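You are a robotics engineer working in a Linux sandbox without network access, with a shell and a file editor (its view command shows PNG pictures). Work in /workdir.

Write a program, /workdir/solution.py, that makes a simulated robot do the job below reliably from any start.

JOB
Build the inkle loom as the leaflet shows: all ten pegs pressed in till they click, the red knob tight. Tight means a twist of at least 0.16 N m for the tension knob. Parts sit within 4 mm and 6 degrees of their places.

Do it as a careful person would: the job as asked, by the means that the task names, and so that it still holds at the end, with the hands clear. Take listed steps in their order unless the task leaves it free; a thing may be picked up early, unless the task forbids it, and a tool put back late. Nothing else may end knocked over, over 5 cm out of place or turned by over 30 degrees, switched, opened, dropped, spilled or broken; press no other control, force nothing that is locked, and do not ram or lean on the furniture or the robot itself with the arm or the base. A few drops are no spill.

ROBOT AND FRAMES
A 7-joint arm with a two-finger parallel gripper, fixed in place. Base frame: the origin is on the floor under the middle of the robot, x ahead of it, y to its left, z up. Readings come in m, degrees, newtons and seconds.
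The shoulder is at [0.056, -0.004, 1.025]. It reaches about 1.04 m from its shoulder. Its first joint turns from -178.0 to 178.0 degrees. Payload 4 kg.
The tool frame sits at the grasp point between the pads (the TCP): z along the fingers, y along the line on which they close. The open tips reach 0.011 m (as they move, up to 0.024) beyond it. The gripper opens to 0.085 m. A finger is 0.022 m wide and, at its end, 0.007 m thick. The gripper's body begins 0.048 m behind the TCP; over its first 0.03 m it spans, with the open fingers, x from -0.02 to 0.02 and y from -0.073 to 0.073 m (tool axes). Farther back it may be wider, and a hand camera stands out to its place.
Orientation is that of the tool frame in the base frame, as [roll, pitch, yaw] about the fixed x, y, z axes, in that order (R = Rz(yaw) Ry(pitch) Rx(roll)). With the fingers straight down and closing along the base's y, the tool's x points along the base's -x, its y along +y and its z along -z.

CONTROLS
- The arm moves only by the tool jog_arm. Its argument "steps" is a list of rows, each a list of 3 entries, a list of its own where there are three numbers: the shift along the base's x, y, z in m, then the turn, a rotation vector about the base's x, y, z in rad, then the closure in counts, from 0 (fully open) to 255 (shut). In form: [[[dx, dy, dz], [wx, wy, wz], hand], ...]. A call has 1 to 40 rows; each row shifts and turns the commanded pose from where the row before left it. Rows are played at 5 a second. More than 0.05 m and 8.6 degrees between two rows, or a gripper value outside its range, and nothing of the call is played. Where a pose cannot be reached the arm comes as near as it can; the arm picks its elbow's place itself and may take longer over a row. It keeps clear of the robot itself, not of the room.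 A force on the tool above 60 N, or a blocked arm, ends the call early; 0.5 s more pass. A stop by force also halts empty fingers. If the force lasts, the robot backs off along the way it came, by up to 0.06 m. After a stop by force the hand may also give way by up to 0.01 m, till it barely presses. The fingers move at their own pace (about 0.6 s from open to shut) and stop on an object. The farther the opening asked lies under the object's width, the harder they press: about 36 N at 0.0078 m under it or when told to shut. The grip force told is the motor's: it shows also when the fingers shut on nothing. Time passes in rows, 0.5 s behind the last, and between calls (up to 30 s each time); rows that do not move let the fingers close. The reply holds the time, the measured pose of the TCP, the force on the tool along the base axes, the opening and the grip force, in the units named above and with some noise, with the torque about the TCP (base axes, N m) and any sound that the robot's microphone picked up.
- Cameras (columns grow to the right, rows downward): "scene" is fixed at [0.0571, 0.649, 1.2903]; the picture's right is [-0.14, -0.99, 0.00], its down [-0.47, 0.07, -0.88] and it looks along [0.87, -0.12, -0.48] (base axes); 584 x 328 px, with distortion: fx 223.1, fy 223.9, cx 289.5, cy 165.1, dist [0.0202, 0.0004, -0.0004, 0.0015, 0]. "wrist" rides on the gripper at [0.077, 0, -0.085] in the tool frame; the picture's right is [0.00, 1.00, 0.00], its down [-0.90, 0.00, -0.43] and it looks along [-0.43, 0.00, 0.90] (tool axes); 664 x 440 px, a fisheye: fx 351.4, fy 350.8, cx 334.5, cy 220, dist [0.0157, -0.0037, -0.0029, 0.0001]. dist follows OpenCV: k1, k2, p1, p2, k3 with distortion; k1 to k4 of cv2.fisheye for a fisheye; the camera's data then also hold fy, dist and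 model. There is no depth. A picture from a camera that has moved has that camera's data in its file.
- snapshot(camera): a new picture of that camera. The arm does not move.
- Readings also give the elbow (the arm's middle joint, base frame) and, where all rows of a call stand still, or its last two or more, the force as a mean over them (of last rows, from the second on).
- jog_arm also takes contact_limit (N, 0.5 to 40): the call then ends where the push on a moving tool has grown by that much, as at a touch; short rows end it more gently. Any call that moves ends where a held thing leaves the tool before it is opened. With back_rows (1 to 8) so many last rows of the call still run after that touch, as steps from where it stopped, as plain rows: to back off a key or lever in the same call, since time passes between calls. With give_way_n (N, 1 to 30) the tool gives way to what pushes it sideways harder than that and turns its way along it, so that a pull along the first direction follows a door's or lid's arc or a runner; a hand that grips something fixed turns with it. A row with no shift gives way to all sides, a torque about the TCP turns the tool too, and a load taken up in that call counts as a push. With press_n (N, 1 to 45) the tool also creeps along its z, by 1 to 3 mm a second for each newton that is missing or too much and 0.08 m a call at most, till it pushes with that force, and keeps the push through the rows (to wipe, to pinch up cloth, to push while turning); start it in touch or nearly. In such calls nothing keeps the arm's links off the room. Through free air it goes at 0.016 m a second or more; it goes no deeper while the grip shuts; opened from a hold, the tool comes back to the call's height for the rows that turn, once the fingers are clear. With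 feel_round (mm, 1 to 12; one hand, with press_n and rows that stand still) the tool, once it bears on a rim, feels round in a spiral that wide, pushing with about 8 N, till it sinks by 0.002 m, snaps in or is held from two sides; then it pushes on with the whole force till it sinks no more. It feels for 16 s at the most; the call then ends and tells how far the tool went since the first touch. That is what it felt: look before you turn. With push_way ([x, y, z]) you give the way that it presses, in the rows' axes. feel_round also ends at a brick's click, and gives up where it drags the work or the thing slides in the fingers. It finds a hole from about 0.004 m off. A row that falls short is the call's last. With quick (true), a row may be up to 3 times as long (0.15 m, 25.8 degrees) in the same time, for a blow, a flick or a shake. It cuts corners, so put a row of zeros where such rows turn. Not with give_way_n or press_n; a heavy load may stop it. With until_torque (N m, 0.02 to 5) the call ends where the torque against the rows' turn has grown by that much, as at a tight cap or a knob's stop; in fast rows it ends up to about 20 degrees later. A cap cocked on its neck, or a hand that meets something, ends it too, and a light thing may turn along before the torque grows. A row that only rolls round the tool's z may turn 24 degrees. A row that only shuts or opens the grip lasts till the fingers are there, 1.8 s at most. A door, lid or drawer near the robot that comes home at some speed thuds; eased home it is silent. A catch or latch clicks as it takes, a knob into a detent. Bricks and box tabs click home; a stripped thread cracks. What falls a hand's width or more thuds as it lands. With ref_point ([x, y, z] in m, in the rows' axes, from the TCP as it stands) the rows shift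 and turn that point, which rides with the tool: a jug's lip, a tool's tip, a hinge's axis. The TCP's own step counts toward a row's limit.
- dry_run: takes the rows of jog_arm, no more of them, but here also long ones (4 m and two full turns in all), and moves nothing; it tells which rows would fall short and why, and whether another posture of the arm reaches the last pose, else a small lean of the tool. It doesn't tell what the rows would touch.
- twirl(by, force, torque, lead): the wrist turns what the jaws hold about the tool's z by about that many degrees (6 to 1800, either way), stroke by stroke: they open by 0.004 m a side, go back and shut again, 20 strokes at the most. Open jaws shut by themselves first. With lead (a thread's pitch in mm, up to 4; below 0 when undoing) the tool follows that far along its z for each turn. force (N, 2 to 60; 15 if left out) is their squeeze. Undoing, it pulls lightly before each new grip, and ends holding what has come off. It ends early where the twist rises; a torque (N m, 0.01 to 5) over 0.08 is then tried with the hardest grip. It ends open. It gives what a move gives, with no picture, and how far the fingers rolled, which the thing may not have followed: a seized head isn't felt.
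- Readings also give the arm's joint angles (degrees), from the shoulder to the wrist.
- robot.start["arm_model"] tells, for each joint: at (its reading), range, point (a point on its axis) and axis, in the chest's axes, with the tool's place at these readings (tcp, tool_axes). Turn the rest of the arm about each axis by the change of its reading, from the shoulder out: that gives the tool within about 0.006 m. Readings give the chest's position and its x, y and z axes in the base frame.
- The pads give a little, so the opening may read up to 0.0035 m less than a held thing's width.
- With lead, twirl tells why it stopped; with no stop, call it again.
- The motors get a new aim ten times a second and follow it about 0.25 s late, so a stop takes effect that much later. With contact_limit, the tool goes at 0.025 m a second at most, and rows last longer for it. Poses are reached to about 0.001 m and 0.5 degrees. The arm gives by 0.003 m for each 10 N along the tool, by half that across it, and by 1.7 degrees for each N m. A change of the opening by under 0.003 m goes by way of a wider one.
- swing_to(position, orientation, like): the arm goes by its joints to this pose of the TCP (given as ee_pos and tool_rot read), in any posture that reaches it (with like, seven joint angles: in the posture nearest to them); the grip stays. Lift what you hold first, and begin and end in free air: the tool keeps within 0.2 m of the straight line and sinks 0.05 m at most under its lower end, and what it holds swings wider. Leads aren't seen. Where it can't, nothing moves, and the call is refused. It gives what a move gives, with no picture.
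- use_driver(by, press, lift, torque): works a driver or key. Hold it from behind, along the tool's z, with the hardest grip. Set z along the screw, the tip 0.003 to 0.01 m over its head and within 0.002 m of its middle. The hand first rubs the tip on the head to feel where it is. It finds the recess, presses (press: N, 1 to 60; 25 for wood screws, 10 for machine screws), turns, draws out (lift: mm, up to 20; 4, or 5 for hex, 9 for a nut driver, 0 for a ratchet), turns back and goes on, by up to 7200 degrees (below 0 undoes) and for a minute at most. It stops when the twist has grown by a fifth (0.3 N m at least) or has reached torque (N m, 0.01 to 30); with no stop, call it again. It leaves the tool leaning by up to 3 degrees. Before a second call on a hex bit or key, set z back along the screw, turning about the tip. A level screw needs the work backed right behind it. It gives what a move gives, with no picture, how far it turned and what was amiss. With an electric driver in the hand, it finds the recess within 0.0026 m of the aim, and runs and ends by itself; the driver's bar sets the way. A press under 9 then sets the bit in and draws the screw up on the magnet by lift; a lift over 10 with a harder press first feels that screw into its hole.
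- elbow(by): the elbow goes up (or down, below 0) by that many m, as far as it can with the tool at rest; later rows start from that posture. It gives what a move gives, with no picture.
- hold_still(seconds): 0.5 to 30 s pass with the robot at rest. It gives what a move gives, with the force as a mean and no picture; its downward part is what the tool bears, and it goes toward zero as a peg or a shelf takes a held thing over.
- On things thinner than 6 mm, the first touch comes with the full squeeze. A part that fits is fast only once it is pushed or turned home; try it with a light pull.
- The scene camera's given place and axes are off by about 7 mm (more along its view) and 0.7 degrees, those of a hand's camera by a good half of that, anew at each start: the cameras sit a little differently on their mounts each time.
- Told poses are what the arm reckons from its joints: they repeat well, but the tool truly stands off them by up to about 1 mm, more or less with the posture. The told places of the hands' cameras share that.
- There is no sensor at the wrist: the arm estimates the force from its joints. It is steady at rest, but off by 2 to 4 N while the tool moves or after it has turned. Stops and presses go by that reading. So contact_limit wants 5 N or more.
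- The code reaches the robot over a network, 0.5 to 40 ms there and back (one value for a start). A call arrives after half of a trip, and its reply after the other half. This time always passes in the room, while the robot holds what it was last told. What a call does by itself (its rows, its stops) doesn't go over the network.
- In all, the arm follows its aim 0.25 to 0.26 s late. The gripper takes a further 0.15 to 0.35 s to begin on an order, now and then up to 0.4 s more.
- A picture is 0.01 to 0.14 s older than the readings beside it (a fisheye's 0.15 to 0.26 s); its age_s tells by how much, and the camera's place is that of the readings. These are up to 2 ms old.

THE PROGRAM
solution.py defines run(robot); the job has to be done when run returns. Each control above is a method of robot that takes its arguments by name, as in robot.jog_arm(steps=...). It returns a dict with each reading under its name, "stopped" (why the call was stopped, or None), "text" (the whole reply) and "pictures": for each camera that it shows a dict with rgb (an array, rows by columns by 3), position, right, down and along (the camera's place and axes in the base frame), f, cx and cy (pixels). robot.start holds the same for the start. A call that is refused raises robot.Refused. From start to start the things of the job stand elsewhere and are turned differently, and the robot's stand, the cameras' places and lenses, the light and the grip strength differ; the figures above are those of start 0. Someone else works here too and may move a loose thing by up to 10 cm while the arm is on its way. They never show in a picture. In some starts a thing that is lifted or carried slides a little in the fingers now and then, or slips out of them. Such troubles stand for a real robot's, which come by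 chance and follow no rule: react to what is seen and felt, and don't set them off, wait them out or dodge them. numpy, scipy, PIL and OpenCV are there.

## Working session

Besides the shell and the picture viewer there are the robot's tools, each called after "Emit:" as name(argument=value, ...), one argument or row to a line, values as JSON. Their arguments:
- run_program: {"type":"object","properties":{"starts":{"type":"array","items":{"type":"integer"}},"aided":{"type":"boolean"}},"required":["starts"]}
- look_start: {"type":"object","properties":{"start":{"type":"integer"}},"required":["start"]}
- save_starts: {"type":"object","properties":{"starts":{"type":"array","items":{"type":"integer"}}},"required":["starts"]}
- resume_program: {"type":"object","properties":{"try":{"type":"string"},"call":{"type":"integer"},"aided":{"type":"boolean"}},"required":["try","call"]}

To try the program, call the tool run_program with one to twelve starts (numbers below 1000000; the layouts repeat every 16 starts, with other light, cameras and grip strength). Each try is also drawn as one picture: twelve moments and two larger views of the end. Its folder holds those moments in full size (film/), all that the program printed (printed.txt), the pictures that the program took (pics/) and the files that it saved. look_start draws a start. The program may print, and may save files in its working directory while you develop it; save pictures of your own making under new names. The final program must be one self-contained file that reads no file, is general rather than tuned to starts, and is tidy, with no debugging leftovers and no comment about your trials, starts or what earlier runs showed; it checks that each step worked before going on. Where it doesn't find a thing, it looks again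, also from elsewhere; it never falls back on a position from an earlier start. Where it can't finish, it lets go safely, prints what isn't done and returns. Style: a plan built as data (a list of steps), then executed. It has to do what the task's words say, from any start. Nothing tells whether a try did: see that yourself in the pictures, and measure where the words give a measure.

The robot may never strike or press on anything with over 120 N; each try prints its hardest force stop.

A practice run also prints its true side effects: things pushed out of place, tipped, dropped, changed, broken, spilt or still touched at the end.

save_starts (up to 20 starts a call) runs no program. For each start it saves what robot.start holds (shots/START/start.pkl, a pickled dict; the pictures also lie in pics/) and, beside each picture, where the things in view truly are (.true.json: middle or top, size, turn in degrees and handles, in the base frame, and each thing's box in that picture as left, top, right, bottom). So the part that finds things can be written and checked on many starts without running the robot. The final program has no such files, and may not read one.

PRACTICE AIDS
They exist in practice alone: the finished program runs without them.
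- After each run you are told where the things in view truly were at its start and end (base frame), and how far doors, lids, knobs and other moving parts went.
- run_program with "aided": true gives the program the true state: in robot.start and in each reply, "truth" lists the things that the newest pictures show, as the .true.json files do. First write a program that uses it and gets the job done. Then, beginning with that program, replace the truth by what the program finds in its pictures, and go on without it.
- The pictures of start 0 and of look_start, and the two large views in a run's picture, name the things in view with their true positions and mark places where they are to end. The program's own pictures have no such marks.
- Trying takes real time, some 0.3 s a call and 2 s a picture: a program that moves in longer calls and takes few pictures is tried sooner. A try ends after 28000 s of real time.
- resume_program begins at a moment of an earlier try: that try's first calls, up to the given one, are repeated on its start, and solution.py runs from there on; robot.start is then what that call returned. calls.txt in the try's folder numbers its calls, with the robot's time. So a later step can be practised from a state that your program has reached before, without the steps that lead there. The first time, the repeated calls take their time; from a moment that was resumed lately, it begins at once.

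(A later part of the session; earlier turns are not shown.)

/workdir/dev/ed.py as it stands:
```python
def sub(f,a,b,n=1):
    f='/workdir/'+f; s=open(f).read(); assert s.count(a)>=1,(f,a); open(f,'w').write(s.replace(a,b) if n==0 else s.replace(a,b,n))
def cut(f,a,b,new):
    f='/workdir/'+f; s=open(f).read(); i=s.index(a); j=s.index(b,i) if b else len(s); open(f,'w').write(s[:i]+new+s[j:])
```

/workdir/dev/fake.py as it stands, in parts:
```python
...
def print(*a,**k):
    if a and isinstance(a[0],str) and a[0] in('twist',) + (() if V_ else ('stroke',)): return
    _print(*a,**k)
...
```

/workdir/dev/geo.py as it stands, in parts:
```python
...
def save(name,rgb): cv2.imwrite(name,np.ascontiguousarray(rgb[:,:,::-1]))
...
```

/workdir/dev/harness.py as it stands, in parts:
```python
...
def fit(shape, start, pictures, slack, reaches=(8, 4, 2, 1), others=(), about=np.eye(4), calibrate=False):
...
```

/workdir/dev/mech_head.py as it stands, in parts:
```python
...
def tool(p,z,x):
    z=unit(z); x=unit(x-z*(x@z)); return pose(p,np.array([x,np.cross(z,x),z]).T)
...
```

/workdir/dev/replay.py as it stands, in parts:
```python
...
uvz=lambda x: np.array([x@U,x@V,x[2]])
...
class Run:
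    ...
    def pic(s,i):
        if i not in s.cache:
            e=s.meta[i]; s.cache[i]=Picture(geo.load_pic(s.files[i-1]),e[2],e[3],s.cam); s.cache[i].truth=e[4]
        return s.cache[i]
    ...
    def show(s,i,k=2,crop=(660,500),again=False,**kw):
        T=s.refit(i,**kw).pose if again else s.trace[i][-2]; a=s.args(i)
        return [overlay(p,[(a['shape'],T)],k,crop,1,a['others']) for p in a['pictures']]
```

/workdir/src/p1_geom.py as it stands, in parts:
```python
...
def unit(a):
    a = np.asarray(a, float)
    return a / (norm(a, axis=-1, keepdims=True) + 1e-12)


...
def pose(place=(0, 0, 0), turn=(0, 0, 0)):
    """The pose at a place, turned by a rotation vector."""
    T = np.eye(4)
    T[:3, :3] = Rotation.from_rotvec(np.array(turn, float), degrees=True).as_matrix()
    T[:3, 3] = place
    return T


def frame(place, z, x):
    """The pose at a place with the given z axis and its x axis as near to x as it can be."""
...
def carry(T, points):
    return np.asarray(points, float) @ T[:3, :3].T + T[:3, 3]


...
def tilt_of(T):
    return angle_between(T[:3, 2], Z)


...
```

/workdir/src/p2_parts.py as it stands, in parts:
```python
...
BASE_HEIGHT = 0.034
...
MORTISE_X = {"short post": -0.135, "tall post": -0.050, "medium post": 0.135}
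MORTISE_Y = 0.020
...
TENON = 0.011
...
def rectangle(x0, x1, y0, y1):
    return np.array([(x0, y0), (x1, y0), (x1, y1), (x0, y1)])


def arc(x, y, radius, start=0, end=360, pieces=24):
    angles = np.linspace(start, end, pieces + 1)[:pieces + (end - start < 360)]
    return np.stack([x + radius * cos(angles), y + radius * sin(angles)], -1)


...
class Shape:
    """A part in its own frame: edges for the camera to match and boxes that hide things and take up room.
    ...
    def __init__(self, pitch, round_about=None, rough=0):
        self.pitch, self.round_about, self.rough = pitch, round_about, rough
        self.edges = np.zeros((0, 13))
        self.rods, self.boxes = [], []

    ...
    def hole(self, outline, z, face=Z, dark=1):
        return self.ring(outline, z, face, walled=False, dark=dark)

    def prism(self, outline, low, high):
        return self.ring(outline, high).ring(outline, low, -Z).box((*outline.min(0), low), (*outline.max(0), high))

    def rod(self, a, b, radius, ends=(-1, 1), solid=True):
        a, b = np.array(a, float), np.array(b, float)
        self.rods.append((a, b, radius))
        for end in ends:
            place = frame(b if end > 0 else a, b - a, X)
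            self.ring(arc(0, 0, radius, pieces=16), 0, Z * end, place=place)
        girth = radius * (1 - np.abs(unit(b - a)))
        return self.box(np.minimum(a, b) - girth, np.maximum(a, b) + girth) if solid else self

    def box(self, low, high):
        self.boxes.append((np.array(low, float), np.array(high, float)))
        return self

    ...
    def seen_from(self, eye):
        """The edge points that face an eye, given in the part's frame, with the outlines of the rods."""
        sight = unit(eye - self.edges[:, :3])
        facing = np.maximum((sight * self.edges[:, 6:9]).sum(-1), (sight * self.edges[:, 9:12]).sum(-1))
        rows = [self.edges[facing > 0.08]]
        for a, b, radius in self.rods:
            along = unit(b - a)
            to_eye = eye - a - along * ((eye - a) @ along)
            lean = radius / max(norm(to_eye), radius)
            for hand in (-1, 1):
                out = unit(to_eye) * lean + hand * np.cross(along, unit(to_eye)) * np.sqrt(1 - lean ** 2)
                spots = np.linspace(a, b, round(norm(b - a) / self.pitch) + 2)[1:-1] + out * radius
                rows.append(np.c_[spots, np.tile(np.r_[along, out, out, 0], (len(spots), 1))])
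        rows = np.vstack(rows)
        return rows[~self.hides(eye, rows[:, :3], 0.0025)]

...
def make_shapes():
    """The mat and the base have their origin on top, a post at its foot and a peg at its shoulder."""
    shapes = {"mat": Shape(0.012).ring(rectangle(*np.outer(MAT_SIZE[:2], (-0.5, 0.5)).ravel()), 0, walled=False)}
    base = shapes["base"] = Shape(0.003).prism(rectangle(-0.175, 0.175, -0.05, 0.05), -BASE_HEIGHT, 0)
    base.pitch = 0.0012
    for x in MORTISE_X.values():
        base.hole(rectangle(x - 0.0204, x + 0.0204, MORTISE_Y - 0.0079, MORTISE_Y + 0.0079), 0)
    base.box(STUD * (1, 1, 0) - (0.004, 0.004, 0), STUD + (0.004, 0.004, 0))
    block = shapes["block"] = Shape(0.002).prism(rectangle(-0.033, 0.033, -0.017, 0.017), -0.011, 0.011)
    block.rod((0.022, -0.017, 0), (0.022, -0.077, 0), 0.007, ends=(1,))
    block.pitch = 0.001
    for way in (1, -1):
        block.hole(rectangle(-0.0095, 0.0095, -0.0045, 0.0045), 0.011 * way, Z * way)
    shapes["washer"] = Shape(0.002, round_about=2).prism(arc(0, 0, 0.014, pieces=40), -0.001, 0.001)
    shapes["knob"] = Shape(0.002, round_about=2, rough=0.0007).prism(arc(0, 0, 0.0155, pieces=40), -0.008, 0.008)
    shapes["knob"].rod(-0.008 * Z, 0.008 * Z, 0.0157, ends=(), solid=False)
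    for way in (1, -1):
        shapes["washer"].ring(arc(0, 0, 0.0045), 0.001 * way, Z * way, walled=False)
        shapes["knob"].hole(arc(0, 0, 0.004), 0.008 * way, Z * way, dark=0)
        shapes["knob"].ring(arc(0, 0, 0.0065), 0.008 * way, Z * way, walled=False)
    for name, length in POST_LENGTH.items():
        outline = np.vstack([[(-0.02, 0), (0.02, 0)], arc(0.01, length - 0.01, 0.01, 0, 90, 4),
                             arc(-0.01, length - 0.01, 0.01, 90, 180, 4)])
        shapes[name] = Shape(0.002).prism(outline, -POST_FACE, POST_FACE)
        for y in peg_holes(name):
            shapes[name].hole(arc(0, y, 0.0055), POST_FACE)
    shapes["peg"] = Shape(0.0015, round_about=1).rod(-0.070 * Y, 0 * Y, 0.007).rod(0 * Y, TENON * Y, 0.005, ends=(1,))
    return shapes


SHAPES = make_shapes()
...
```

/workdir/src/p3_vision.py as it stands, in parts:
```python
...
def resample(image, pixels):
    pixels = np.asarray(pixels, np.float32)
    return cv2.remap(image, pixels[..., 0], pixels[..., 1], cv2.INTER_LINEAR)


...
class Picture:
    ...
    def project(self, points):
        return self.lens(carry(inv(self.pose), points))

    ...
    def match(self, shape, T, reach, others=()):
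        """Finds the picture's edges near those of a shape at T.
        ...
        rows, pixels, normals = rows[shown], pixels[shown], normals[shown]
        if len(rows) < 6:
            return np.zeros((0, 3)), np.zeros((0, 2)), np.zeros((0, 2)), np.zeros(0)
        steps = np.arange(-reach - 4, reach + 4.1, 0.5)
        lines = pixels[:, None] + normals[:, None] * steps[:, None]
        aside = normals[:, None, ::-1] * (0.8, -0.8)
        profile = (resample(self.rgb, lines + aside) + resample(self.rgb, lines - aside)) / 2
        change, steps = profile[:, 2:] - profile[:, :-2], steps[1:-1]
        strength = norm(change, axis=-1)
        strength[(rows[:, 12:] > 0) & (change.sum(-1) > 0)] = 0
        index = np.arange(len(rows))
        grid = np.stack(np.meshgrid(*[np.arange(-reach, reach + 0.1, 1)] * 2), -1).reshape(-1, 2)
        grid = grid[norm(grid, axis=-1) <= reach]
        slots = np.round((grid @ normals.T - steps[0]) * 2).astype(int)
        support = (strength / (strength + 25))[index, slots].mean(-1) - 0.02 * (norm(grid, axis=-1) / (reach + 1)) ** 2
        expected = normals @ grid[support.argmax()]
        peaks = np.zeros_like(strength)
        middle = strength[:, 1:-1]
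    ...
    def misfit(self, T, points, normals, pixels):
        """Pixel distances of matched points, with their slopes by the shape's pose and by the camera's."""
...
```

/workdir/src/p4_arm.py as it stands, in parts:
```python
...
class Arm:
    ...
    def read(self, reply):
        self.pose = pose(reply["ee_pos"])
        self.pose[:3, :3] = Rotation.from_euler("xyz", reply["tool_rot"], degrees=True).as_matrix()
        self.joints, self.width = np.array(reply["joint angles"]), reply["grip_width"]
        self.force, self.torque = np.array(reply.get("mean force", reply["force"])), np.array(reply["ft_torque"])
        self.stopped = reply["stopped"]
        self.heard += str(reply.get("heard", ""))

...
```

```bash
cd /workdir; cat > tmp/b.py <<'E'
exec(open('/workdir/dev/replay.py').read())
def mk(zo,inset,mx,my,mz=0,holes=True,outline=True):
    base=Shape(0.003)
    if outline: base.prism(rectangle(-0.175+inset, 0.175-inset, -0.05+inset, 0.05-inset), -BASE_HEIGHT, zo)
    base.pitch=0.0012
    if holes:
      for x in MORTISE_X.values(): base.hole(rectangle(x-mx,x+mx,MORTISE_Y-my,MORTISE_Y+my),mz)
    return base
Rs=[Run(n) for n in ('022_start13','022_start16','022_start26')]
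for args in [(0,0,.0204,.0079),(0,0,.0202,.0075),(0,0,.02,.0075),(-.001,0,.0202,.0075),(0,.0003,.0202,.0075),(0,.0006,.0202,.0075),(0,0,0,0,0,False),(0,0.0003,0,0,0,False),(0,0,.0202,.0075,0,True,False)]:
    out=[]
    for R in Rs:
        i=[i for i,e in enumerate(R.trace) if e[0]=='fit' and e[1]=='find_base'][0]
        a=R.args(i); a['shape']=mk(*args); a['start']=R.trace[i][-2]; a['reaches']=(8,4,2,1,1); R.cam.correction=R.trace[i+1][10].copy()
        f=fit(**a); E=[]
        for p in a['pictures']:
            m=p.match(a['shape'],f.pose,2); E.append(p.misfit(f.pose,*m[:3])[0][m[3]>0.2])
        out.append('z %.1f camz %.1f mad %.3f'%(f.pose[2,3]*1000,R.cam.correction[2,3]*1000,np.mean(np.minimum(np.abs(np.concatenate(E)),1.5))))
    print(args,*out,sep=' | ')
from PIL import Image
p=Rs[1].pic(4); Image.fromarray(cv2.resize(p.rgb.clip(0,255).astype(np.uint8),None,fx=2,fy=2,interpolation=cv2.INTER_CUBIC)).save('tmp/a.png')
E
python3 tmp/b.py
```

```text
(0, 0, 0.0204, 0.0079) | z 783.9 camz -6.3 mad 0.515 | z 783.5 camz -0.6 mad 0.393 | z 783.8 camz -5.6 mad 0.431
(0, 0, 0.0202, 0.0075) | z 784.1 camz -6.3 mad 0.357 | z 783.7 camz -0.7 mad 0.285 | z 784.1 camz -5.8 mad 0.306
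(0, 0, 0.02, 0.0075) | z 784.1 camz -6.3 mad 0.352 | z 783.7 camz -0.7 mad 0.279 | z 784.2 camz -5.7 mad 0.305
(-0.001, 0, 0.0202, 0.0075) | z 784.4 camz -5.9 mad 0.332 | z 784.1 camz -0.3 mad 0.227 | z 784.4 camz -5.3 mad 0.232
(0, 0.0003, 0.0202, 0.0075) | z 784.0 camz -5.4 mad 0.350 | z 783.6 camz 0.1 mad 0.267 | z 784.1 camz -5.1 mad 0.282
(0, 0.0006, 0.0202, 0.0075) | z 784.0 camz -4.7 mad 0.377 | z 783.7 camz 0.6 mad 0.317 | z 784.1 camz -4.7 mad 0.311
(0, 0, 0, 0, 0, False) | z 783.6 camz -6.3 mad 0.354 | z 783.4 camz -0.7 mad 0.206 | z 783.5 camz -5.4 mad 0.248
(0, 0.0003, 0, 0, 0, False) | z 783.5 camz -5.0 mad 0.366 | z 783.2 camz 0.5 mad 0.248 | z 783.4 camz -4.4 mad 0.268
(0, 0, 0.0202, 0.0075, 0, True, False) | z 784.3 camz -5.7 mad 0.284 | z 784.0 camz 0.1 mad 0.224 | z 784.4 camz -5.3 mad 0.196
```

View /workdir/tmp/a.png

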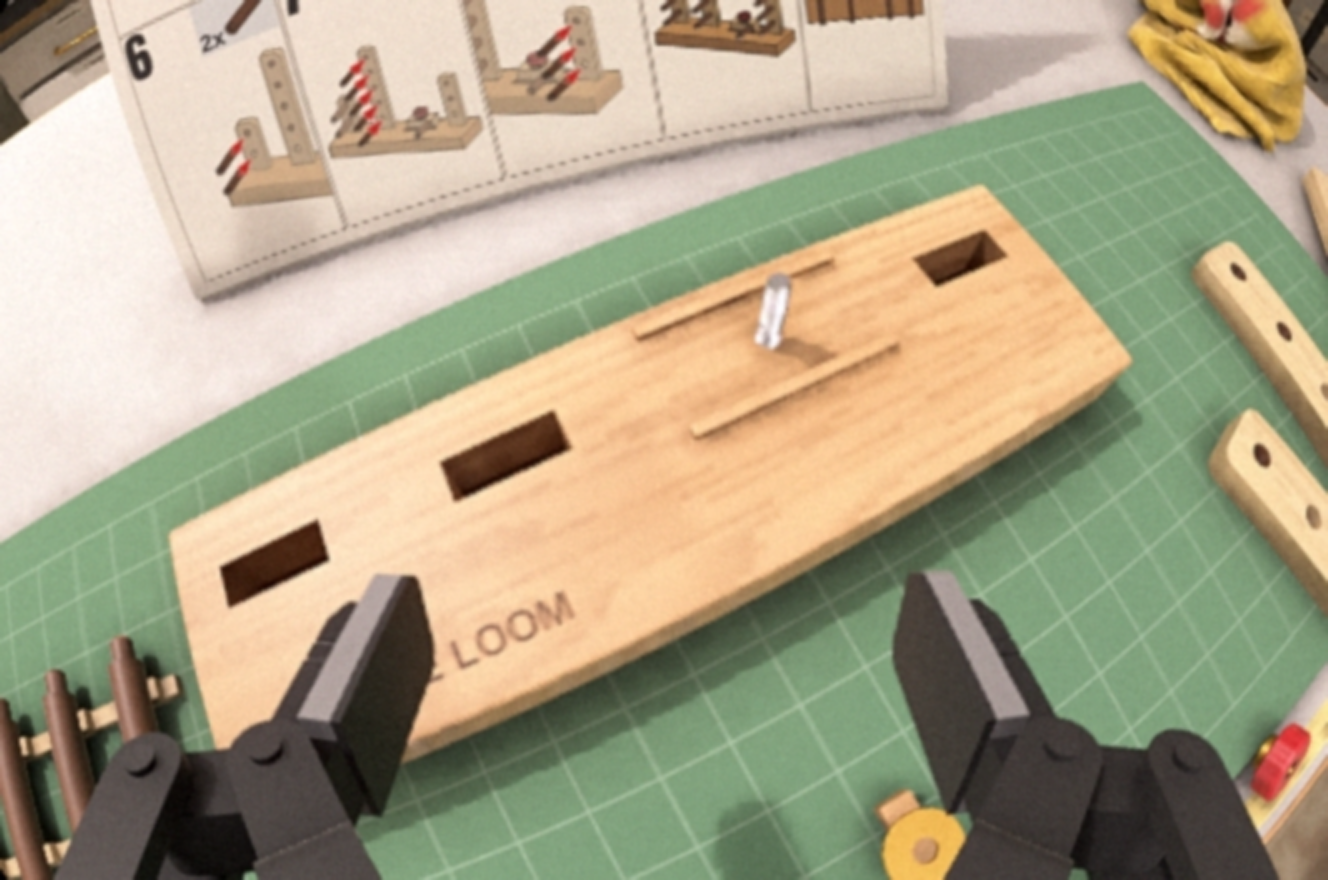

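```bash
cd /workdir; cat > tmp/e.py <<'E'
exec(open('/workdir/dev/ed.py').read())
f='src/p2_parts.py'
sub(f,'''    base = shapes["base"] = Shape(0.003).prism(rectangle(-0.175, 0.175, -0.05, 0.05), -BASE_HEIGHT, 0)
''','''    base = shapes["base"] = Shape(0.003).prism(rectangle(-0.175, 0.175, -0.05, 0.05), -BASE_HEIGHT, -0.001)
''')
sub(f,'rectangle(x - 0.0204, x + 0.0204, MORTISE_Y - 0.0079, MORTISE_Y + 0.0079)','rectangle(x - 0.0201, x + 0.0201, MORTISE_Y - 0.0075, MORTISE_Y + 0.0075)')
cut(f,'    def rod(self','    def box(self','''    def rod(self, a, b, radius, solid=True):
        a, b = np.array(a, float), np.array(b, float)
        self.rods.append((a, b, radius))
        girth = radius * (1 - np.abs(unit(b - a)))
        return self.box(np.minimum(a, b) - girth, np.maximum(a, b) + girth) if solid else self

    def chamfer(self, end, out, radius, size):
        """The chamfered end of a rod, which shows in outline only."""
        for angle in np.arange(0, 360, 10):
            wall, along, _ = (frame(end, out, X) @ pose(turn=Z * angle))[:3, :3].T
            slope = unit(wall + out)
            self.outlines = np.vstack([self.outlines, np.r_[end + wall * (radius - size), along, out, slope, 0],
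                                       np.r_[end + wall * radius - out * size, along, slope, wall, 0]])
        return self

''')
sub(f,'''        self.edges = np.zeros((0, 13))
''','''        self.edges = self.outlines = np.zeros((0, 13))
''')
sub(f,'''        sight = unit(eye - self.edges[:, :3])
        facing = np.maximum((sight * self.edges[:, 6:9]).sum(-1), (sight * self.edges[:, 9:12]).sum(-1))
        rows = [self.edges[facing > 0.08]]
''','''
        def facing(rows):
            return (unit(eye - rows[:, None, :3]) * rows[:, 6:12].reshape(-1, 2, 3)).sum(-1)

        rows = [self.edges[facing(self.edges).max(-1) > 0.08], self.outlines[facing(self.outlines).prod(-1) < 0]]
''')
sub(f,'''    block.rod((0.022, -0.017, 0), (0.022, -0.077, 0), 0.007, ends=(1,))
''','''    block.rod((0.022, -0.017, 0), (0.022, -0.076, 0), 0.007).chamfer((0.022, -0.077, 0), -Y, 0.007, 0.0013)
''')
sub(f,'0.0157, ends=(), solid=False)','0.0157, solid=False)')
sub(f,'''    shapes["peg"] = Shape(0.0015, round_about=1).rod(-0.070 * Y, 0 * Y, 0.007).rod(0 * Y, TENON * Y, 0.005, ends=(1,))
''','''    peg = shapes["peg"] = Shape(0.0015, round_about=1)
    peg.rod(-0.069 * Y, 0 * Y, 0.007).chamfer(-0.070 * Y, -Y, 0.007, 0.0013)
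    peg.rod(0 * Y, 0.010 * Y, 0.005).chamfer(TENON * Y, Y, 0.005, 0.001)
''')
E
python3 tmp/e.py; cat > tmp/b.py <<'E'
exec(open('/workdir/dev/replay.py').read())
from PIL import Image
ims=[]
for name in ('022_start13','022_start26'):
    R=Run(name)
    for i,e in enumerate(R.trace):
        if e[0]=='fit' and e[2]=='peg' and e[1] in('confirm','check_hold'):
            a=R.args(i); f=fit(**a); c=carry(f.pose,(0,-0.0295,0)); 
            t=min([t['centre'] for t in a['pictures'][-1].truth if 'peg' in t['name']],key=lambda t:norm(c-t))
            c0=carry(a['start'],(0,-0.0295,0))
            print(name,i,e[1],len(a['pictures']),'sup %.2f -> %.2f n%d'%(e[-1],f.support,f.count),'err0',uvz(c0-t)*1000,'err',uvz(c-t)*1000,'tilt %.1f'%tilt_of(f.pose))
            if len(a['pictures'])==1 and len(ims)<6: ims+=R.show(i,4,(300,700),again=True)
Image.fromarray(np.hstack(ims)).save('tmp/a.png')
E
python3 tmp/b.py
```

```text
022_start13 282 confirm 3 sup 0.63 -> 0.71 n426 err0 [ 0.22 -0.61 -1.18] err [ 0.03 -0.71 -0.43] tilt 0.4
022_start13 283 confirm 1 sup 0.50 -> 0.64 n142 err0 [ 0.19 -0.61 -1.04] err [ 0.15 -0.37 -1.04] tilt 0.0
022_start13 285 check_hold 1 sup 0.47 -> 0.55 n65 err0 [ 0.1  -1.77 -1.31] err [ 0.09 -0.95 -0.32] tilt 0.4
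022_start13 296 confirm 3 sup 0.83 -> 0.92 n428 err0 [-0.61 -2.23 -1.71] err [-0.64 -2.01 -2.15] tilt 0.5
022_start13 297 confirm 1 sup 0.81 -> 0.92 n142 err0 [-0.58 -2.2  -1.44] err [-0.6  -1.4  -1.45] tilt 0.0
022_start13 299 check_hold 1 sup 0.60 -> 0.68 n69 err0 [-0.01  0.16 -0.43] err [-0.04 -1.11 -0.15] tilt 1.1
022_start13 305 check_hold 1 sup 0.67 -> 0.76 n73 err0 [-0.52 -0.47 -0.15] err [-0.55 -1.59  0.39] tilt 0.4
022_start13 312 confirm 3 sup 0.78 -> 0.80 n426 err0 [-1.   -0.41  0.12] err [-0.98 -0.7  -0.17] tilt 0.4
022_start13 313 confirm 1 sup 0.63 -> 0.70 n142 err0 [-0.94 -0.33  0.59] err [-0.9  -0.93  0.57] tilt 0.0
022_start13 315 check_hold 1 sup 0.48 -> 0.55 n73 err0 [0.02 0.16 0.08] err [-0.02 -0.72  0.68] tilt 1.6
022_start13 321 check_hold 1 sup 0.56 -> 0.74 n68 err0 [ 0.02 -0.74  1.09] err [-0.05 -1.87  0.59] tilt 1.4
022_start13 328 confirm 3 sup 0.69 -> 0.77 n426 err0 [-0.83 -0.91 -0.04] err [-0.81 -1.18 -0.19] tilt 0.5
022_start13 329 confirm 1 sup 0.71 -> 0.77 n142 err0 [-0.91 -0.85  0.58] err [-0.75 -1.25  0.58] tilt 0.0
022_start13 331 check_hold 1 sup 0.61 -> 0.64 n69 err0 [ 0.31 -0.65  0.07] err [ 0.3  -1.71  0.15] tilt 0.3
022_start13 337 check_hold 1 sup 0.69 -> 0.80 n67 err0 [ 0.43 -0.94  1.64] err [ 0.38 -2.59  1.57] tilt 0.7
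022_start13 343 check_hold 1 sup 0.65 -> 0.80 n67 err0 [-0.09 -1.76  2.41] err [-0.18 -3.47  1.88] tilt 1.3
022_start26 312 confirm 3 sup 0.62 -> 0.73 n426 err0 [ 0.57  0.75 -0.61] err [ 0.47  0.54 -0.2 ] tilt 0.1
022_start26 313 confirm 1 sup 0.56 -> 0.66 n142 err0 [ 0.53  0.7  -0.49] err [ 0.5   0.98 -0.48] tilt 0.0
022_start26 315 check_hold 1 sup 0.40 -> 0.55 n61 err0 [-0.19  0.17 -1.55] err [-0.1   1.31 -0.34] tilt 0.7
022_start26 322 confirm 3 sup 0.69 -> 0.74 n426 err0 [-0.16  0.8   0.26] err [-0.09  1.1  -0.18] tilt 0.7
022_start26 323 confirm 1 sup 0.70 -> 0.64 n142 err0 [0.1  0.94 1.51] err [0.06 0.54 1.5 ] tilt 0.0
022_start26 325 check_hold 1 sup 0.57 -> 0.67 n63 err0 [0.17 1.11 1.17] err [ 0.18 -0.17  0.48] tilt 1.1
022_start26 336 confirm 3 sup 0.72 -> 0.83 n426 err0 [0.02 0.58 0.23] err [0.21 0.35 0.33] tilt 0.9
022_start26 337 confirm 1 sup 0.67 -> 0.87 n142 err0 [0.14 0.6  0.46] err [0.38 0.26 0.46] tilt 0.0
022_start26 339 check_hold 1 sup 0.41 -> 0.66 n64 err0 [-0.11 -0.12 -1.01] err [ 0.05  0.96 -1.04] tilt 0.1
022_start26 341 check_hold 1 sup 0.45 -> 0.68 n66 err0 [ 0.22  0.5  -0.53] err [ 0.32  1.32 -0.69] tilt 0.2
022_start26 348 confirm 3 sup 0.68 -> 0.81 n426 err0 [ 0.48  0.29 -0.18] err [ 0.61  0.09 -0.06] tilt 0.6
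022_start26 349 confirm 1 sup 0.72 -> 0.81 n142 err0 [0.65 0.64 0.34] err [0.77 0.22 0.33] tilt 0.0
022_start26 351 check_hold 1 sup 0.59 -> 0.64 n68 err0 [-0.45  1.11  0.28] err [-0.42  0.98  0.77] tilt 1.1
```

View /workdir/tmp/a.png

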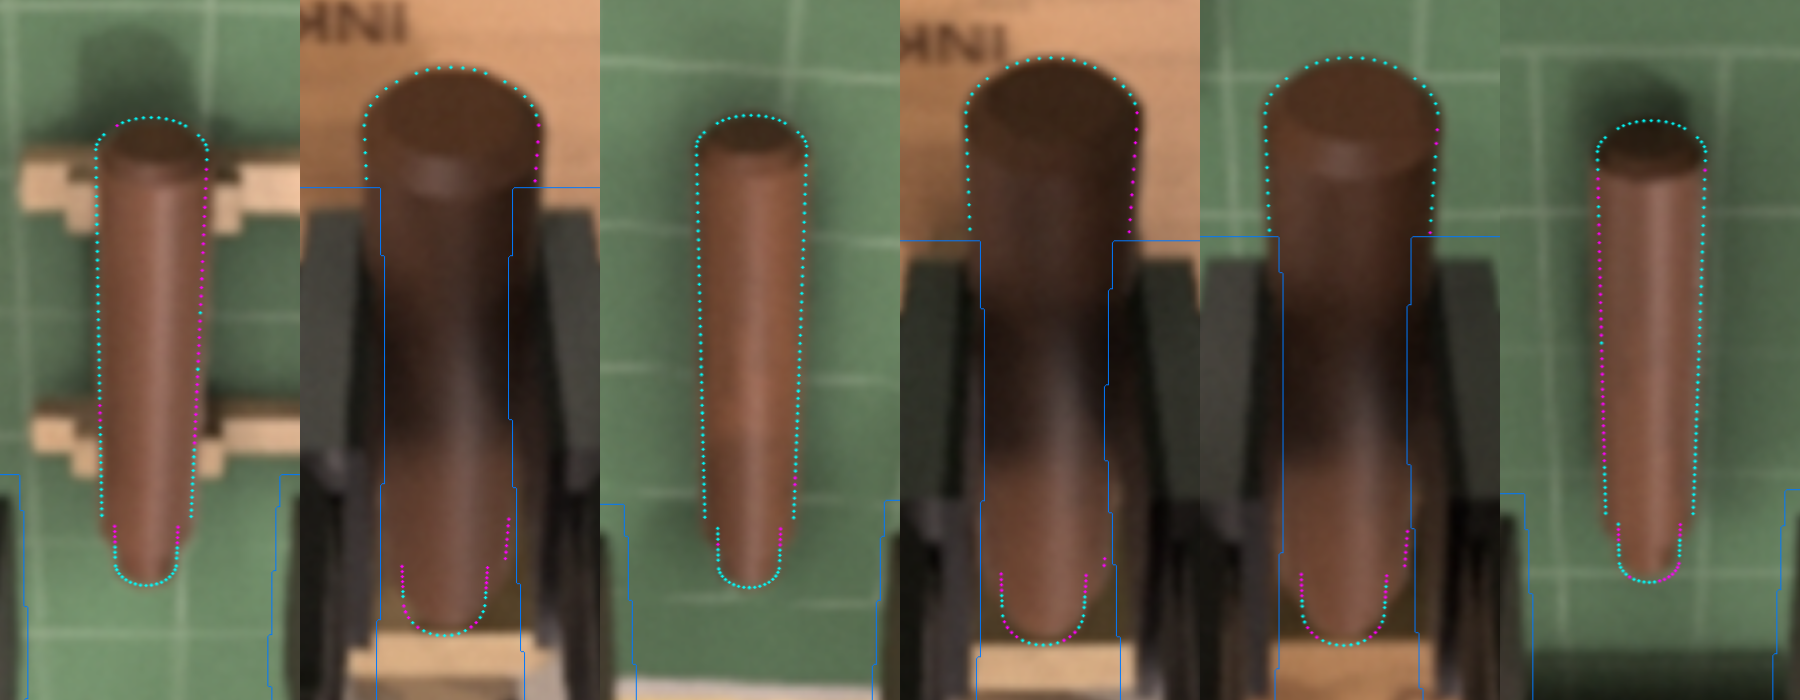

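```bash
cd /workdir; cat > tmp/e.py <<'E'
exec(open('/workdir/dev/ed.py').read())
sub('src/p3_vision.py','''        strength = norm(change, axis=-1)
''','''        strength = norm(change, axis=-1) * np.sqrt(150 / (profile[:, 1:-1].mean(-1) + 20)).clip(1, 1.7)
''')
E
python3 tmp/e.py; cat > tmp/b.py <<'E'
exec(open('/workdir/dev/replay.py').read())
def mk(r,t,c=0.0013,L=0.070,T=TENON,c2=0.001):
    peg=Shape(0.0015,round_about=1)
    peg.rod(-(L-0.001)*Y,0*Y,r).chamfer(-L*Y,-Y,r,c); peg.rod(0.003*Y,(T-0.001)*Y,t).chamfer(T*Y,Y,t,c2); return peg
Rs=[Run(n) for n in ('022_start13','022_start26')]
for args in [(0.007,0.005),(0.0072,0.005),(0.0073,0.005),(0.0074,0.005),(0.0073,0.0052),(0.0073,0.0048),(0.0073,0.005,0.0018),(0.0073,0.005,0.001),(0.0073,0.005,0.0013,0.070,0.0115),(0.0073,0.005,0.0013,0.070,TENON,0.0005),(0.0073,0.005,0.0013,0.070,TENON,0.0015)]:
    S={}
    for R in Rs:
      for i,e in enumerate(R.trace):
        if e[0]=='fit' and e[2]=='peg' and e[1] in('confirm','check_hold'):
            a=R.args(i); a['shape']=mk(*args); f=fit(**a); c=carry(f.pose,(0,-0.0295,0))
            t=min([t['centre'] for t in a['pictures'][-1].truth if 'peg' in t['name']],key=lambda t:norm(c-t))
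            S.setdefault((e[1],len(a['pictures'])),[]).append(np.r_[f.support,(c-t)@f.pose[:3,1]*1000,(c-t)[2]*1000,np.degrees(f.pose[2,1])])
    print(np.array(args)*1000,*['%s %s+-%s'%(k[0][:7],np.mean(v,0),np.std(v,0)[1:].round(1)) for k,v in S.items()])
E
python3 tmp/b.py
```

```text
[7. 5.] confirm [ 0.87  0.12 -0.47 -0.39]+-[1.  0.7 0.4] confirm [ 0.83  0.02  0.06 -0.  ]+-[0.9 0.9 0. ] check_h [ 0.76 -0.73  0.34 -0.09]+-[1.5 0.8 0.9]
[7.2 5. ] confirm [ 0.91  0.18 -0.6  -0.37]+-[1.  0.7 0.4] confirm [ 0.88  0.11  0.06 -0.  ]+-[0.9 0.9 0. ] check_h [ 0.81 -0.44  0.3   0.02]+-[1.3 0.6 0.7]
[7.3 5. ] confirm [ 0.92  0.22 -0.69 -0.35]+-[1.  0.7 0.5] confirm [ 0.89  0.14  0.06 -0.  ]+-[0.9 0.9 0. ] check_h [ 0.82 -0.23  0.19  0.04]+-[1.1 0.5 0.7]
[7.4 5. ] confirm [ 0.93  0.26 -0.78 -0.32]+-[1.1 0.8 0.5] confirm [ 0.91  0.18  0.06 -0.  ]+-[0.9 0.9 0. ] check_h [ 0.81 -0.06  0.1   0.05]+-[1.  0.6 0.8]
[7.3 5.2] confirm [ 0.92  0.2  -0.76 -0.5 ]+-[1.  0.8 0.4] confirm [ 0.86  0.1   0.06 -0.  ]+-[0.9 0.9 0. ] check_h [ 0.8  -0.24  0.1  -0.13]+-[1.1 0.6 0.7]
[7.3 4.8] confirm [ 0.93  0.24 -0.61 -0.18]+-[1.  0.7 0.4] confirm [ 0.91  0.19  0.06 -0.  ]+-[0.9 0.9 0. ] check_h [ 0.82 -0.21  0.27  0.22]+-[1.1 0.5 0.7]
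[7.3 5.  1.8] confirm [ 0.93  0.11 -0.69 -0.22]+-[1.  0.8 0.4] confirm [ 0.91 -0.03  0.05 -0.  ]+-[0.9 0.9 0. ] check_h [ 0.83 -0.56  0.12  0.15]+-[1.2 0.5 0.8]
[7.3 5.  1. ] confirm [ 0.92  0.28 -0.68 -0.43]+-[1.1 0.8 0.5] confirm [ 0.88  0.23  0.06 -0.  ]+-[0.9 0.9 0. ] check_h [ 0.82 -0.04  0.2  -0.12]+-[1.1 0.6 0.7]
[ 7.3  5.   1.3 70.  11.5] confirm [ 0.91  0.05 -0.79 -0.56]+-[1.1 0.7 0.5] confirm [ 0.85  0.08  0.06 -0.  ]+-[0.9 0.9 0. ] check_h [ 0.82 -0.25  0.09 -0.18]+-[1.1 0.5 0.7]
[ 7.3  5.   1.3 70.  11.   0.5] confirm [ 0.91  0.17 -0.78 -0.56]+-[1.  0.7 0.5] confirm [ 0.86  0.08  0.06 -0.  ]+-[0.9 0.9 0. ] check_h [ 0.82 -0.25  0.09 -0.18]+-[1.1 0.6 0.7]
[ 7.3  5.   1.3 70.  11.   1.5] confirm [ 0.93  0.28 -0.59 -0.12]+-[1.  0.8 0.4] confirm [ 0.91  0.21  0.06 -0.  ]+-[0.9 0.9 0. ] check_h [ 0.83 -0.22  0.23  0.12]+-[1.1 0.5 0.8]
```

```bash
cd /workdir; cat > tmp/e.py <<'E'
exec(open('/workdir/dev/ed.py').read())
f='src/p2_parts.py'
sub(f,'peg.rod(-0.069 * Y, 0 * Y, 0.007).chamfer(-0.070 * Y, -Y, 0.007, 0.0013)','peg.rod(-0.069 * Y, 0 * Y, 0.0073).chamfer(-0.070 * Y, -Y, 0.0073, 0.0013)')
sub(f,'peg.rod(0 * Y, 0.010 * Y, 0.005).chamfer(TENON * Y, Y, 0.005, 0.001)','peg.rod(0.003 * Y, 0.010 * Y, 0.0048).chamfer(TENON * Y, Y, 0.0048, 0.001)')
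E
python3 tmp/e.py; cat > tmp/b.py <<'E'
exec(open('/workdir/dev/replay.py').read())
from PIL import Image
ims=[]
for s in (13,16,26):
    R=Run('022_start%d'%s); L=[]
    for i,e in enumerate(R.trace):
        if e[0]=='fit' and e[1]=='check_base':
            a=R.args(i); p=a['pictures'][0]; k=[t for t in p.truth if t['name']=='tension knob']
            if not k or k[0]['centre'][2]<0.81 or k[0]['centre'][2]>0.83 or norm(p.tool[:3,3]-k[0]['centre'])>0.03: continue
            c=p.project(np.array([k[0]['centre']]))[0]
            L.append(cv2.resize(cv2.getRectSubPix(p.rgb.clip(0,255).astype(np.uint8),(180,180),tuple(map(float,c))),None,fx=2,fy=2,interpolation=cv2.INTER_CUBIC))
    print(len(L)); ims.append(np.hstack([L[1],L[-8],L[-2],L[-1]]))
Image.fromarray(np.vstack(ims)).save('tmp/a.png')
E
python3 tmp/b.py; grep -h "stroke" runs/022_start13*/log.txt | tr '\n' ';'; echo;  grep -h "stroke" runs/022_start26*/log.txt | tr '\n' ';'
```

```text
30
41
24
stroke 160 175 True 0.37 0.42;stroke 160 265 True 0.4 0.38;stroke 160 406 True 0.45 0.43;stroke 160 529 True 0.38 0.49;stroke 160 651 True 0.39 0.41;stroke 160 752 True 0.36 0.4;stroke 160 941 True 0.4 0.39;stroke 160 1016 True 0.32 0.36;stroke 160 1082 True 0.43 0.49;stroke 160 1196 True 0.49 0.44;stroke 160 1264 True 0.36 0.36;stroke 160 1584 False -0.04 -0.08;stroke 160 1713 True 0.4 0.39;stroke 160 2033 False -0.03 0.01;stroke 64 2160 False 0.11 0.13;stroke 16 2192 False -0.07 -0.08;stroke 16 2224 False 0.12 0.09;stroke 16 2256 False 0.19 0.04;stroke 16 2287 False 0.33 -0.14;stroke 16 2292 True -0.53 -0.04;stroke 16 2296 True -0.37 0.09;stroke 16 2299 True -0.52 0.01;stroke 16 2304 True -0.63 -0.07;stroke 16 2308 True -0.35 0.06;stroke 16 2310 True -0.48 -0.04;stroke 16 2313 True -0.38 0.01;stroke 16 2320 True -0.43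 0.08;stroke 16 2328 True -0.45 0.11;stroke 16 2336 True -0.45 0.02;stroke 16 2345 True -0.38 0.08;
stroke 64 216 False -0.22 -0.06;stroke 64 345 False -0.11 -0.07;stroke 64 473 False 0.06 -0.07;stroke 64 601 False -0.04 -0.1;stroke 64 729 False 0.07 0.12;stroke 64 857 False -0.02 0.01;stroke 64 985 False 0.15 0.1;stroke 64 1113 False -0.1 -0.13;stroke 64 1241 False -0.24 -0.08;stroke 64 1369 False 0.13 0.0;stroke 64 1497 False -0.18 -0.22;stroke 64 1625 False 0.15 0.14;stroke 64 1753 False 0.1 0.07;stroke 64 1881 False 0.06 0.04;stroke 64 2009 False 0.04 0.07;stroke 64 2137 False 0.03 0.06;stroke 16 2169 False 0.07 -0.01;stroke 16 2201 False 0.27 0.09;stroke 16 2233 False 0.04 0.05;stroke 16 2265 False 0.24 -0.26;stroke 16 2282 True 0.11 0.09;stroke 16 2299 True 0.1 0.08;stroke 16 2331 False 0.2 0.08;stroke 16 2350 True 0.11 0.01;
```

View /workdir/tmp/a.png

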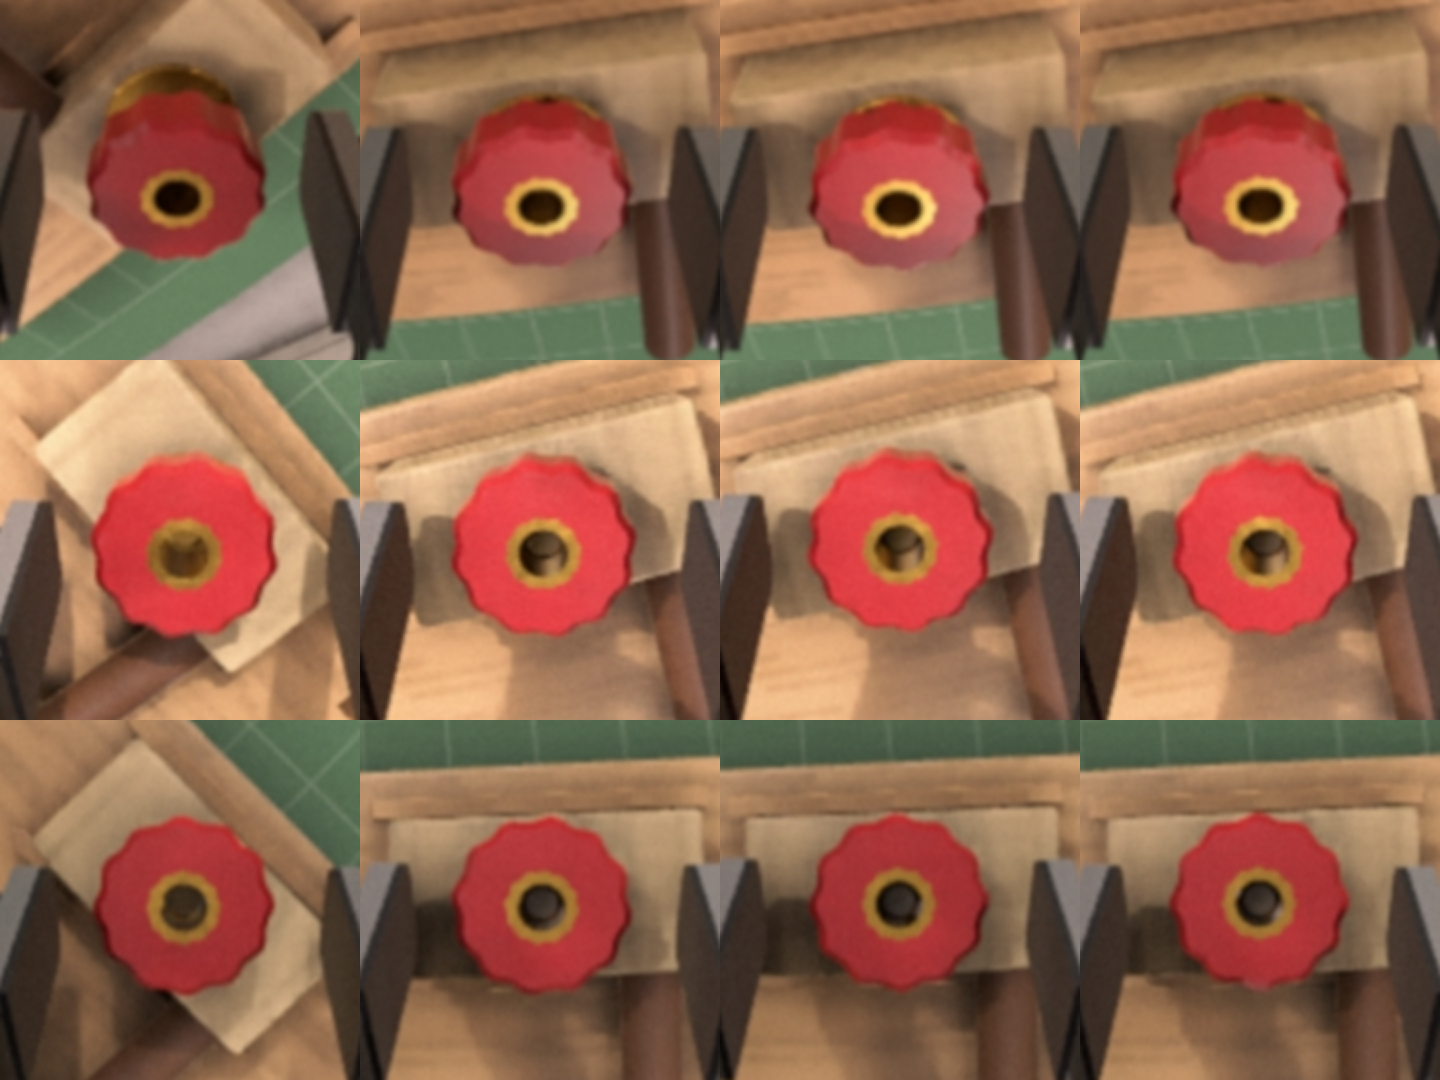

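```bash
cd /workdir; cat > tmp/b.py <<'E'
exec(open('/workdir/dev/replay.py').read())
def spin(p,T):
    angles=np.arange(0,360,2.5)
    rings=np.array([np.c_[arc(0,0,r,pieces=len(angles)),np.full(len(angles),0.008)] for r in np.arange(0.013,0.018,0.0004)])
    redness=(np.log(resample(p.rgb,p.project(carry(T,rings)))+4)@(1,-2,1)).mean(0)
    ripple=redness-np.mean([np.roll(redness,k) for k in range(-6,6)],0)
    sight=unit(carry(inv(T),p.pose[:3,3])-rings[6])
    clear=np.clip(0.5-4*(sight[:,:2]*unit(rings[6,:,:2])).sum(-1),0,1)
    h=(clear*ripple*np.exp(12j*np.radians(angles))).sum()/clear.sum()
    return np.degrees(np.angle(h))/12,abs(h)
for s in (13,16,26):
    R=Run('022_start%d'%s); out=[]
    for i,e in enumerate(R.trace):
        if e[0]=='fit' and e[1]=='check_base':
            a=R.args(i); p=a['pictures'][0]; k=[t for t in p.truth if t['name']=='tension knob']
            if not k or k[0]['centre'][2]<0.81 or k[0]['centre'][2]>0.83 or norm(p.tool[:3,3]-k[0]['centre'])>0.03: continue
            T=e[-2]@pose((0.046,0.020,k[0]['centre'][2]-0.785))
            byaw=np.degrees(np.arctan2(T[1,0],T[0,0]))
            ph,m=spin(p,T)
            f=fit(SHAPES['knob'],T,[p],(0.002,0.002,0.0005,0.1,0.1,0.1),(6,3,1))
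            ph2,m2=spin(p,f.pose)
            w=lambda x:(x+15)%30-15
            out.append('%.0f/%.0f(%.2f)'%(w(ph+byaw-k[0]['yaw']),w(ph2+byaw-k[0]['yaw']),m2))
    print(s,*out)
E
python3 tmp/b.py
```

```text
13 1/1(0.04) 0/0(0.05) 0/0(0.05) 0/-0(0.04) -0/0(0.04) -1/-1(0.04) -0/1(0.04) -0/0(0.03) 0/1(0.05) 1/1(0.04) 0/1(0.05) 1/1(0.04) -0/1(0.04) 0/1(0.04) -0/-1(0.03) -1/-1(0.02) 0/-0(0.02) 0/0(0.02) -1/-0(0.02) -0/-0(0.02) 0/1(0.01) -0/1(0.01) -1/-0(0.02) -2/-0(0.01) -1/-1(0.02) -1/0(0.02) -1/-0(0.02) -1/0(0.02) -1/0(0.02) -0/1(0.01)
16 -0/0(0.06) 1/1(0.06) -1/-1(0.05) 0/0(0.06) 1/1(0.06) -1/-0(0.05) 0/0(0.06) 0/0(0.06) -0/-0(0.05) -1/-1(0.06) 0/0(0.05) -0/-0(0.06) -0/0(0.06) -0/0(0.05) -1/-0(0.06) -1/0(0.05) -1/1(0.05) -1/0(0.06) -1/0(0.05) -1/1(0.05) -1/0(0.05) -1/-0(0.05) -1/-0(0.05) -1/-0(0.05) -2/-1(0.06) -0/1(0.06) -1/0(0.06) -1/0(0.05) -1/-0(0.05) -1/0(0.06) -1/-0(0.05) -0/1(0.05) -0/1(0.05) -1/1(0.05) -1/1(0.05) -1/0(0.05) -1/0(0.05) -1/-0(0.05) -1/-0(0.05) -2/-0(0.06) -0/1(0.05)
26 1/1(0.06) 0/0(0.05) -0/-0(0.06) 0/0(0.06) 0/0(0.06) 1/1(0.06) -0/-0(0.06) -0/-0(0.06) 0/0(0.06) 0/0(0.05) -0/-0(0.06) 0/0(0.06) 0/0(0.06) 0/0(0.06) -0/-0(0.06) -0/-0(0.06) 0/0(0.05) 0/0(0.05) -0/-0(0.05) -0/-0(0.05) -0/0(0.06) 1/1(0.06) -0/-0(0.06) 1/1(0.05)
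```

```bash
cd /workdir; cat > tmp/b.py <<'E'
exec(open('/workdir/dev/replay.py').read())
import re
for s in (13,16,26):
    R=Run('022_start%d'%s); Y_=[]
    for i,e in enumerate(R.trace):
        if e[0]=='fit' and e[1]=='check_base':
            p=R.meta[e[4][0]]; k=[t for t in p[4] if t['name']=='tension knob']
            if not k or k[0]['centre'][2]<0.81 or k[0]['centre'][2]>0.83 or norm(p[2][:3,3]-k[0]['centre'])>0.03: continue
            T=e[-2]; Y_.append(k[0]['yaw']-np.degrees(np.arctan2(T[1,0],T[0,0])))
    W=[(int(m[0]),int(m[1])) for m in re.findall(r'stroke (\d+) (\d+)',open(R.dir+'/log.txt').read())]
    print(s,[ '%d:%d/%.0f'%(W[j][1],W[j][1]-(W[j-1][1] if j else 88),(Y_[j]-Y_[j+1]+20)%360-20) for j in range(min(len(W),len(Y_)-1))])
E
python3 tmp/b.py
```

```text
13 ['175:87/86', '265:90/91', '406:141/141', '529:123/124', '651:122/121', '752:101/102', '941:189/188', '1016:75/76', '1082:66/66', '1196:114/112', '1264:68/69', '1584:320/319', '1713:129/129', '2033:320/320', '2160:127/127', '2192:32/32', '2224:32/32', '2256:32/32', '2287:31/18', '2292:5/4', '2296:4/-1', '2299:3/-1', '2304:5/1', '2308:4/-1', '2310:2/-1', '2313:3/-0', '2320:7/5', '2328:8/1', '2336:8/0']
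16 ['248:160/160', '408:160/162', '567:159/159', '728:161/160', '888:160/161', '1048:160/158', '1208:160/160', '1368:160/162', '1528:160/158', '1688:160/160', '1848:160/162', '2008:160/156', '2160:152/149', '2192:32/31', '2223:31/32', '2255:32/32', '2287:32/17', '2319:32/2', '2325:6/1', '2356:31/0', '2388:32/0', '2420:32/0', '2452:32/0', '2484:32/0', '2516:32/1', '2526:10/-0', '2557:31/-0', '2589:32/-0', '2621:32/0', '2652:31/-0', '2684:32/1', '2716:32/0', '2748:32/0', '2780:32/0', '2812:32/0', '2844:32/0', '2876:32/0', '2907:31/-0', '2939:32/0', '2971:32/1']
26 ['216:128/126', '345:129/128', '473:128/129', '601:128/128', '729:128/127', '857:128/128', '985:128/129', '1113:128/128', '1241:128/127', '1369:128/128', '1497:128/130', '1625:128/127', '1753:128/127', '1881:128/128', '2009:128/130', '2137:128/126', '2169:32/33', '2201:32/33', '2233:32/33', '2265:32/31', '2282:17/10', '2299:17/-0', '2331:32/2']
```

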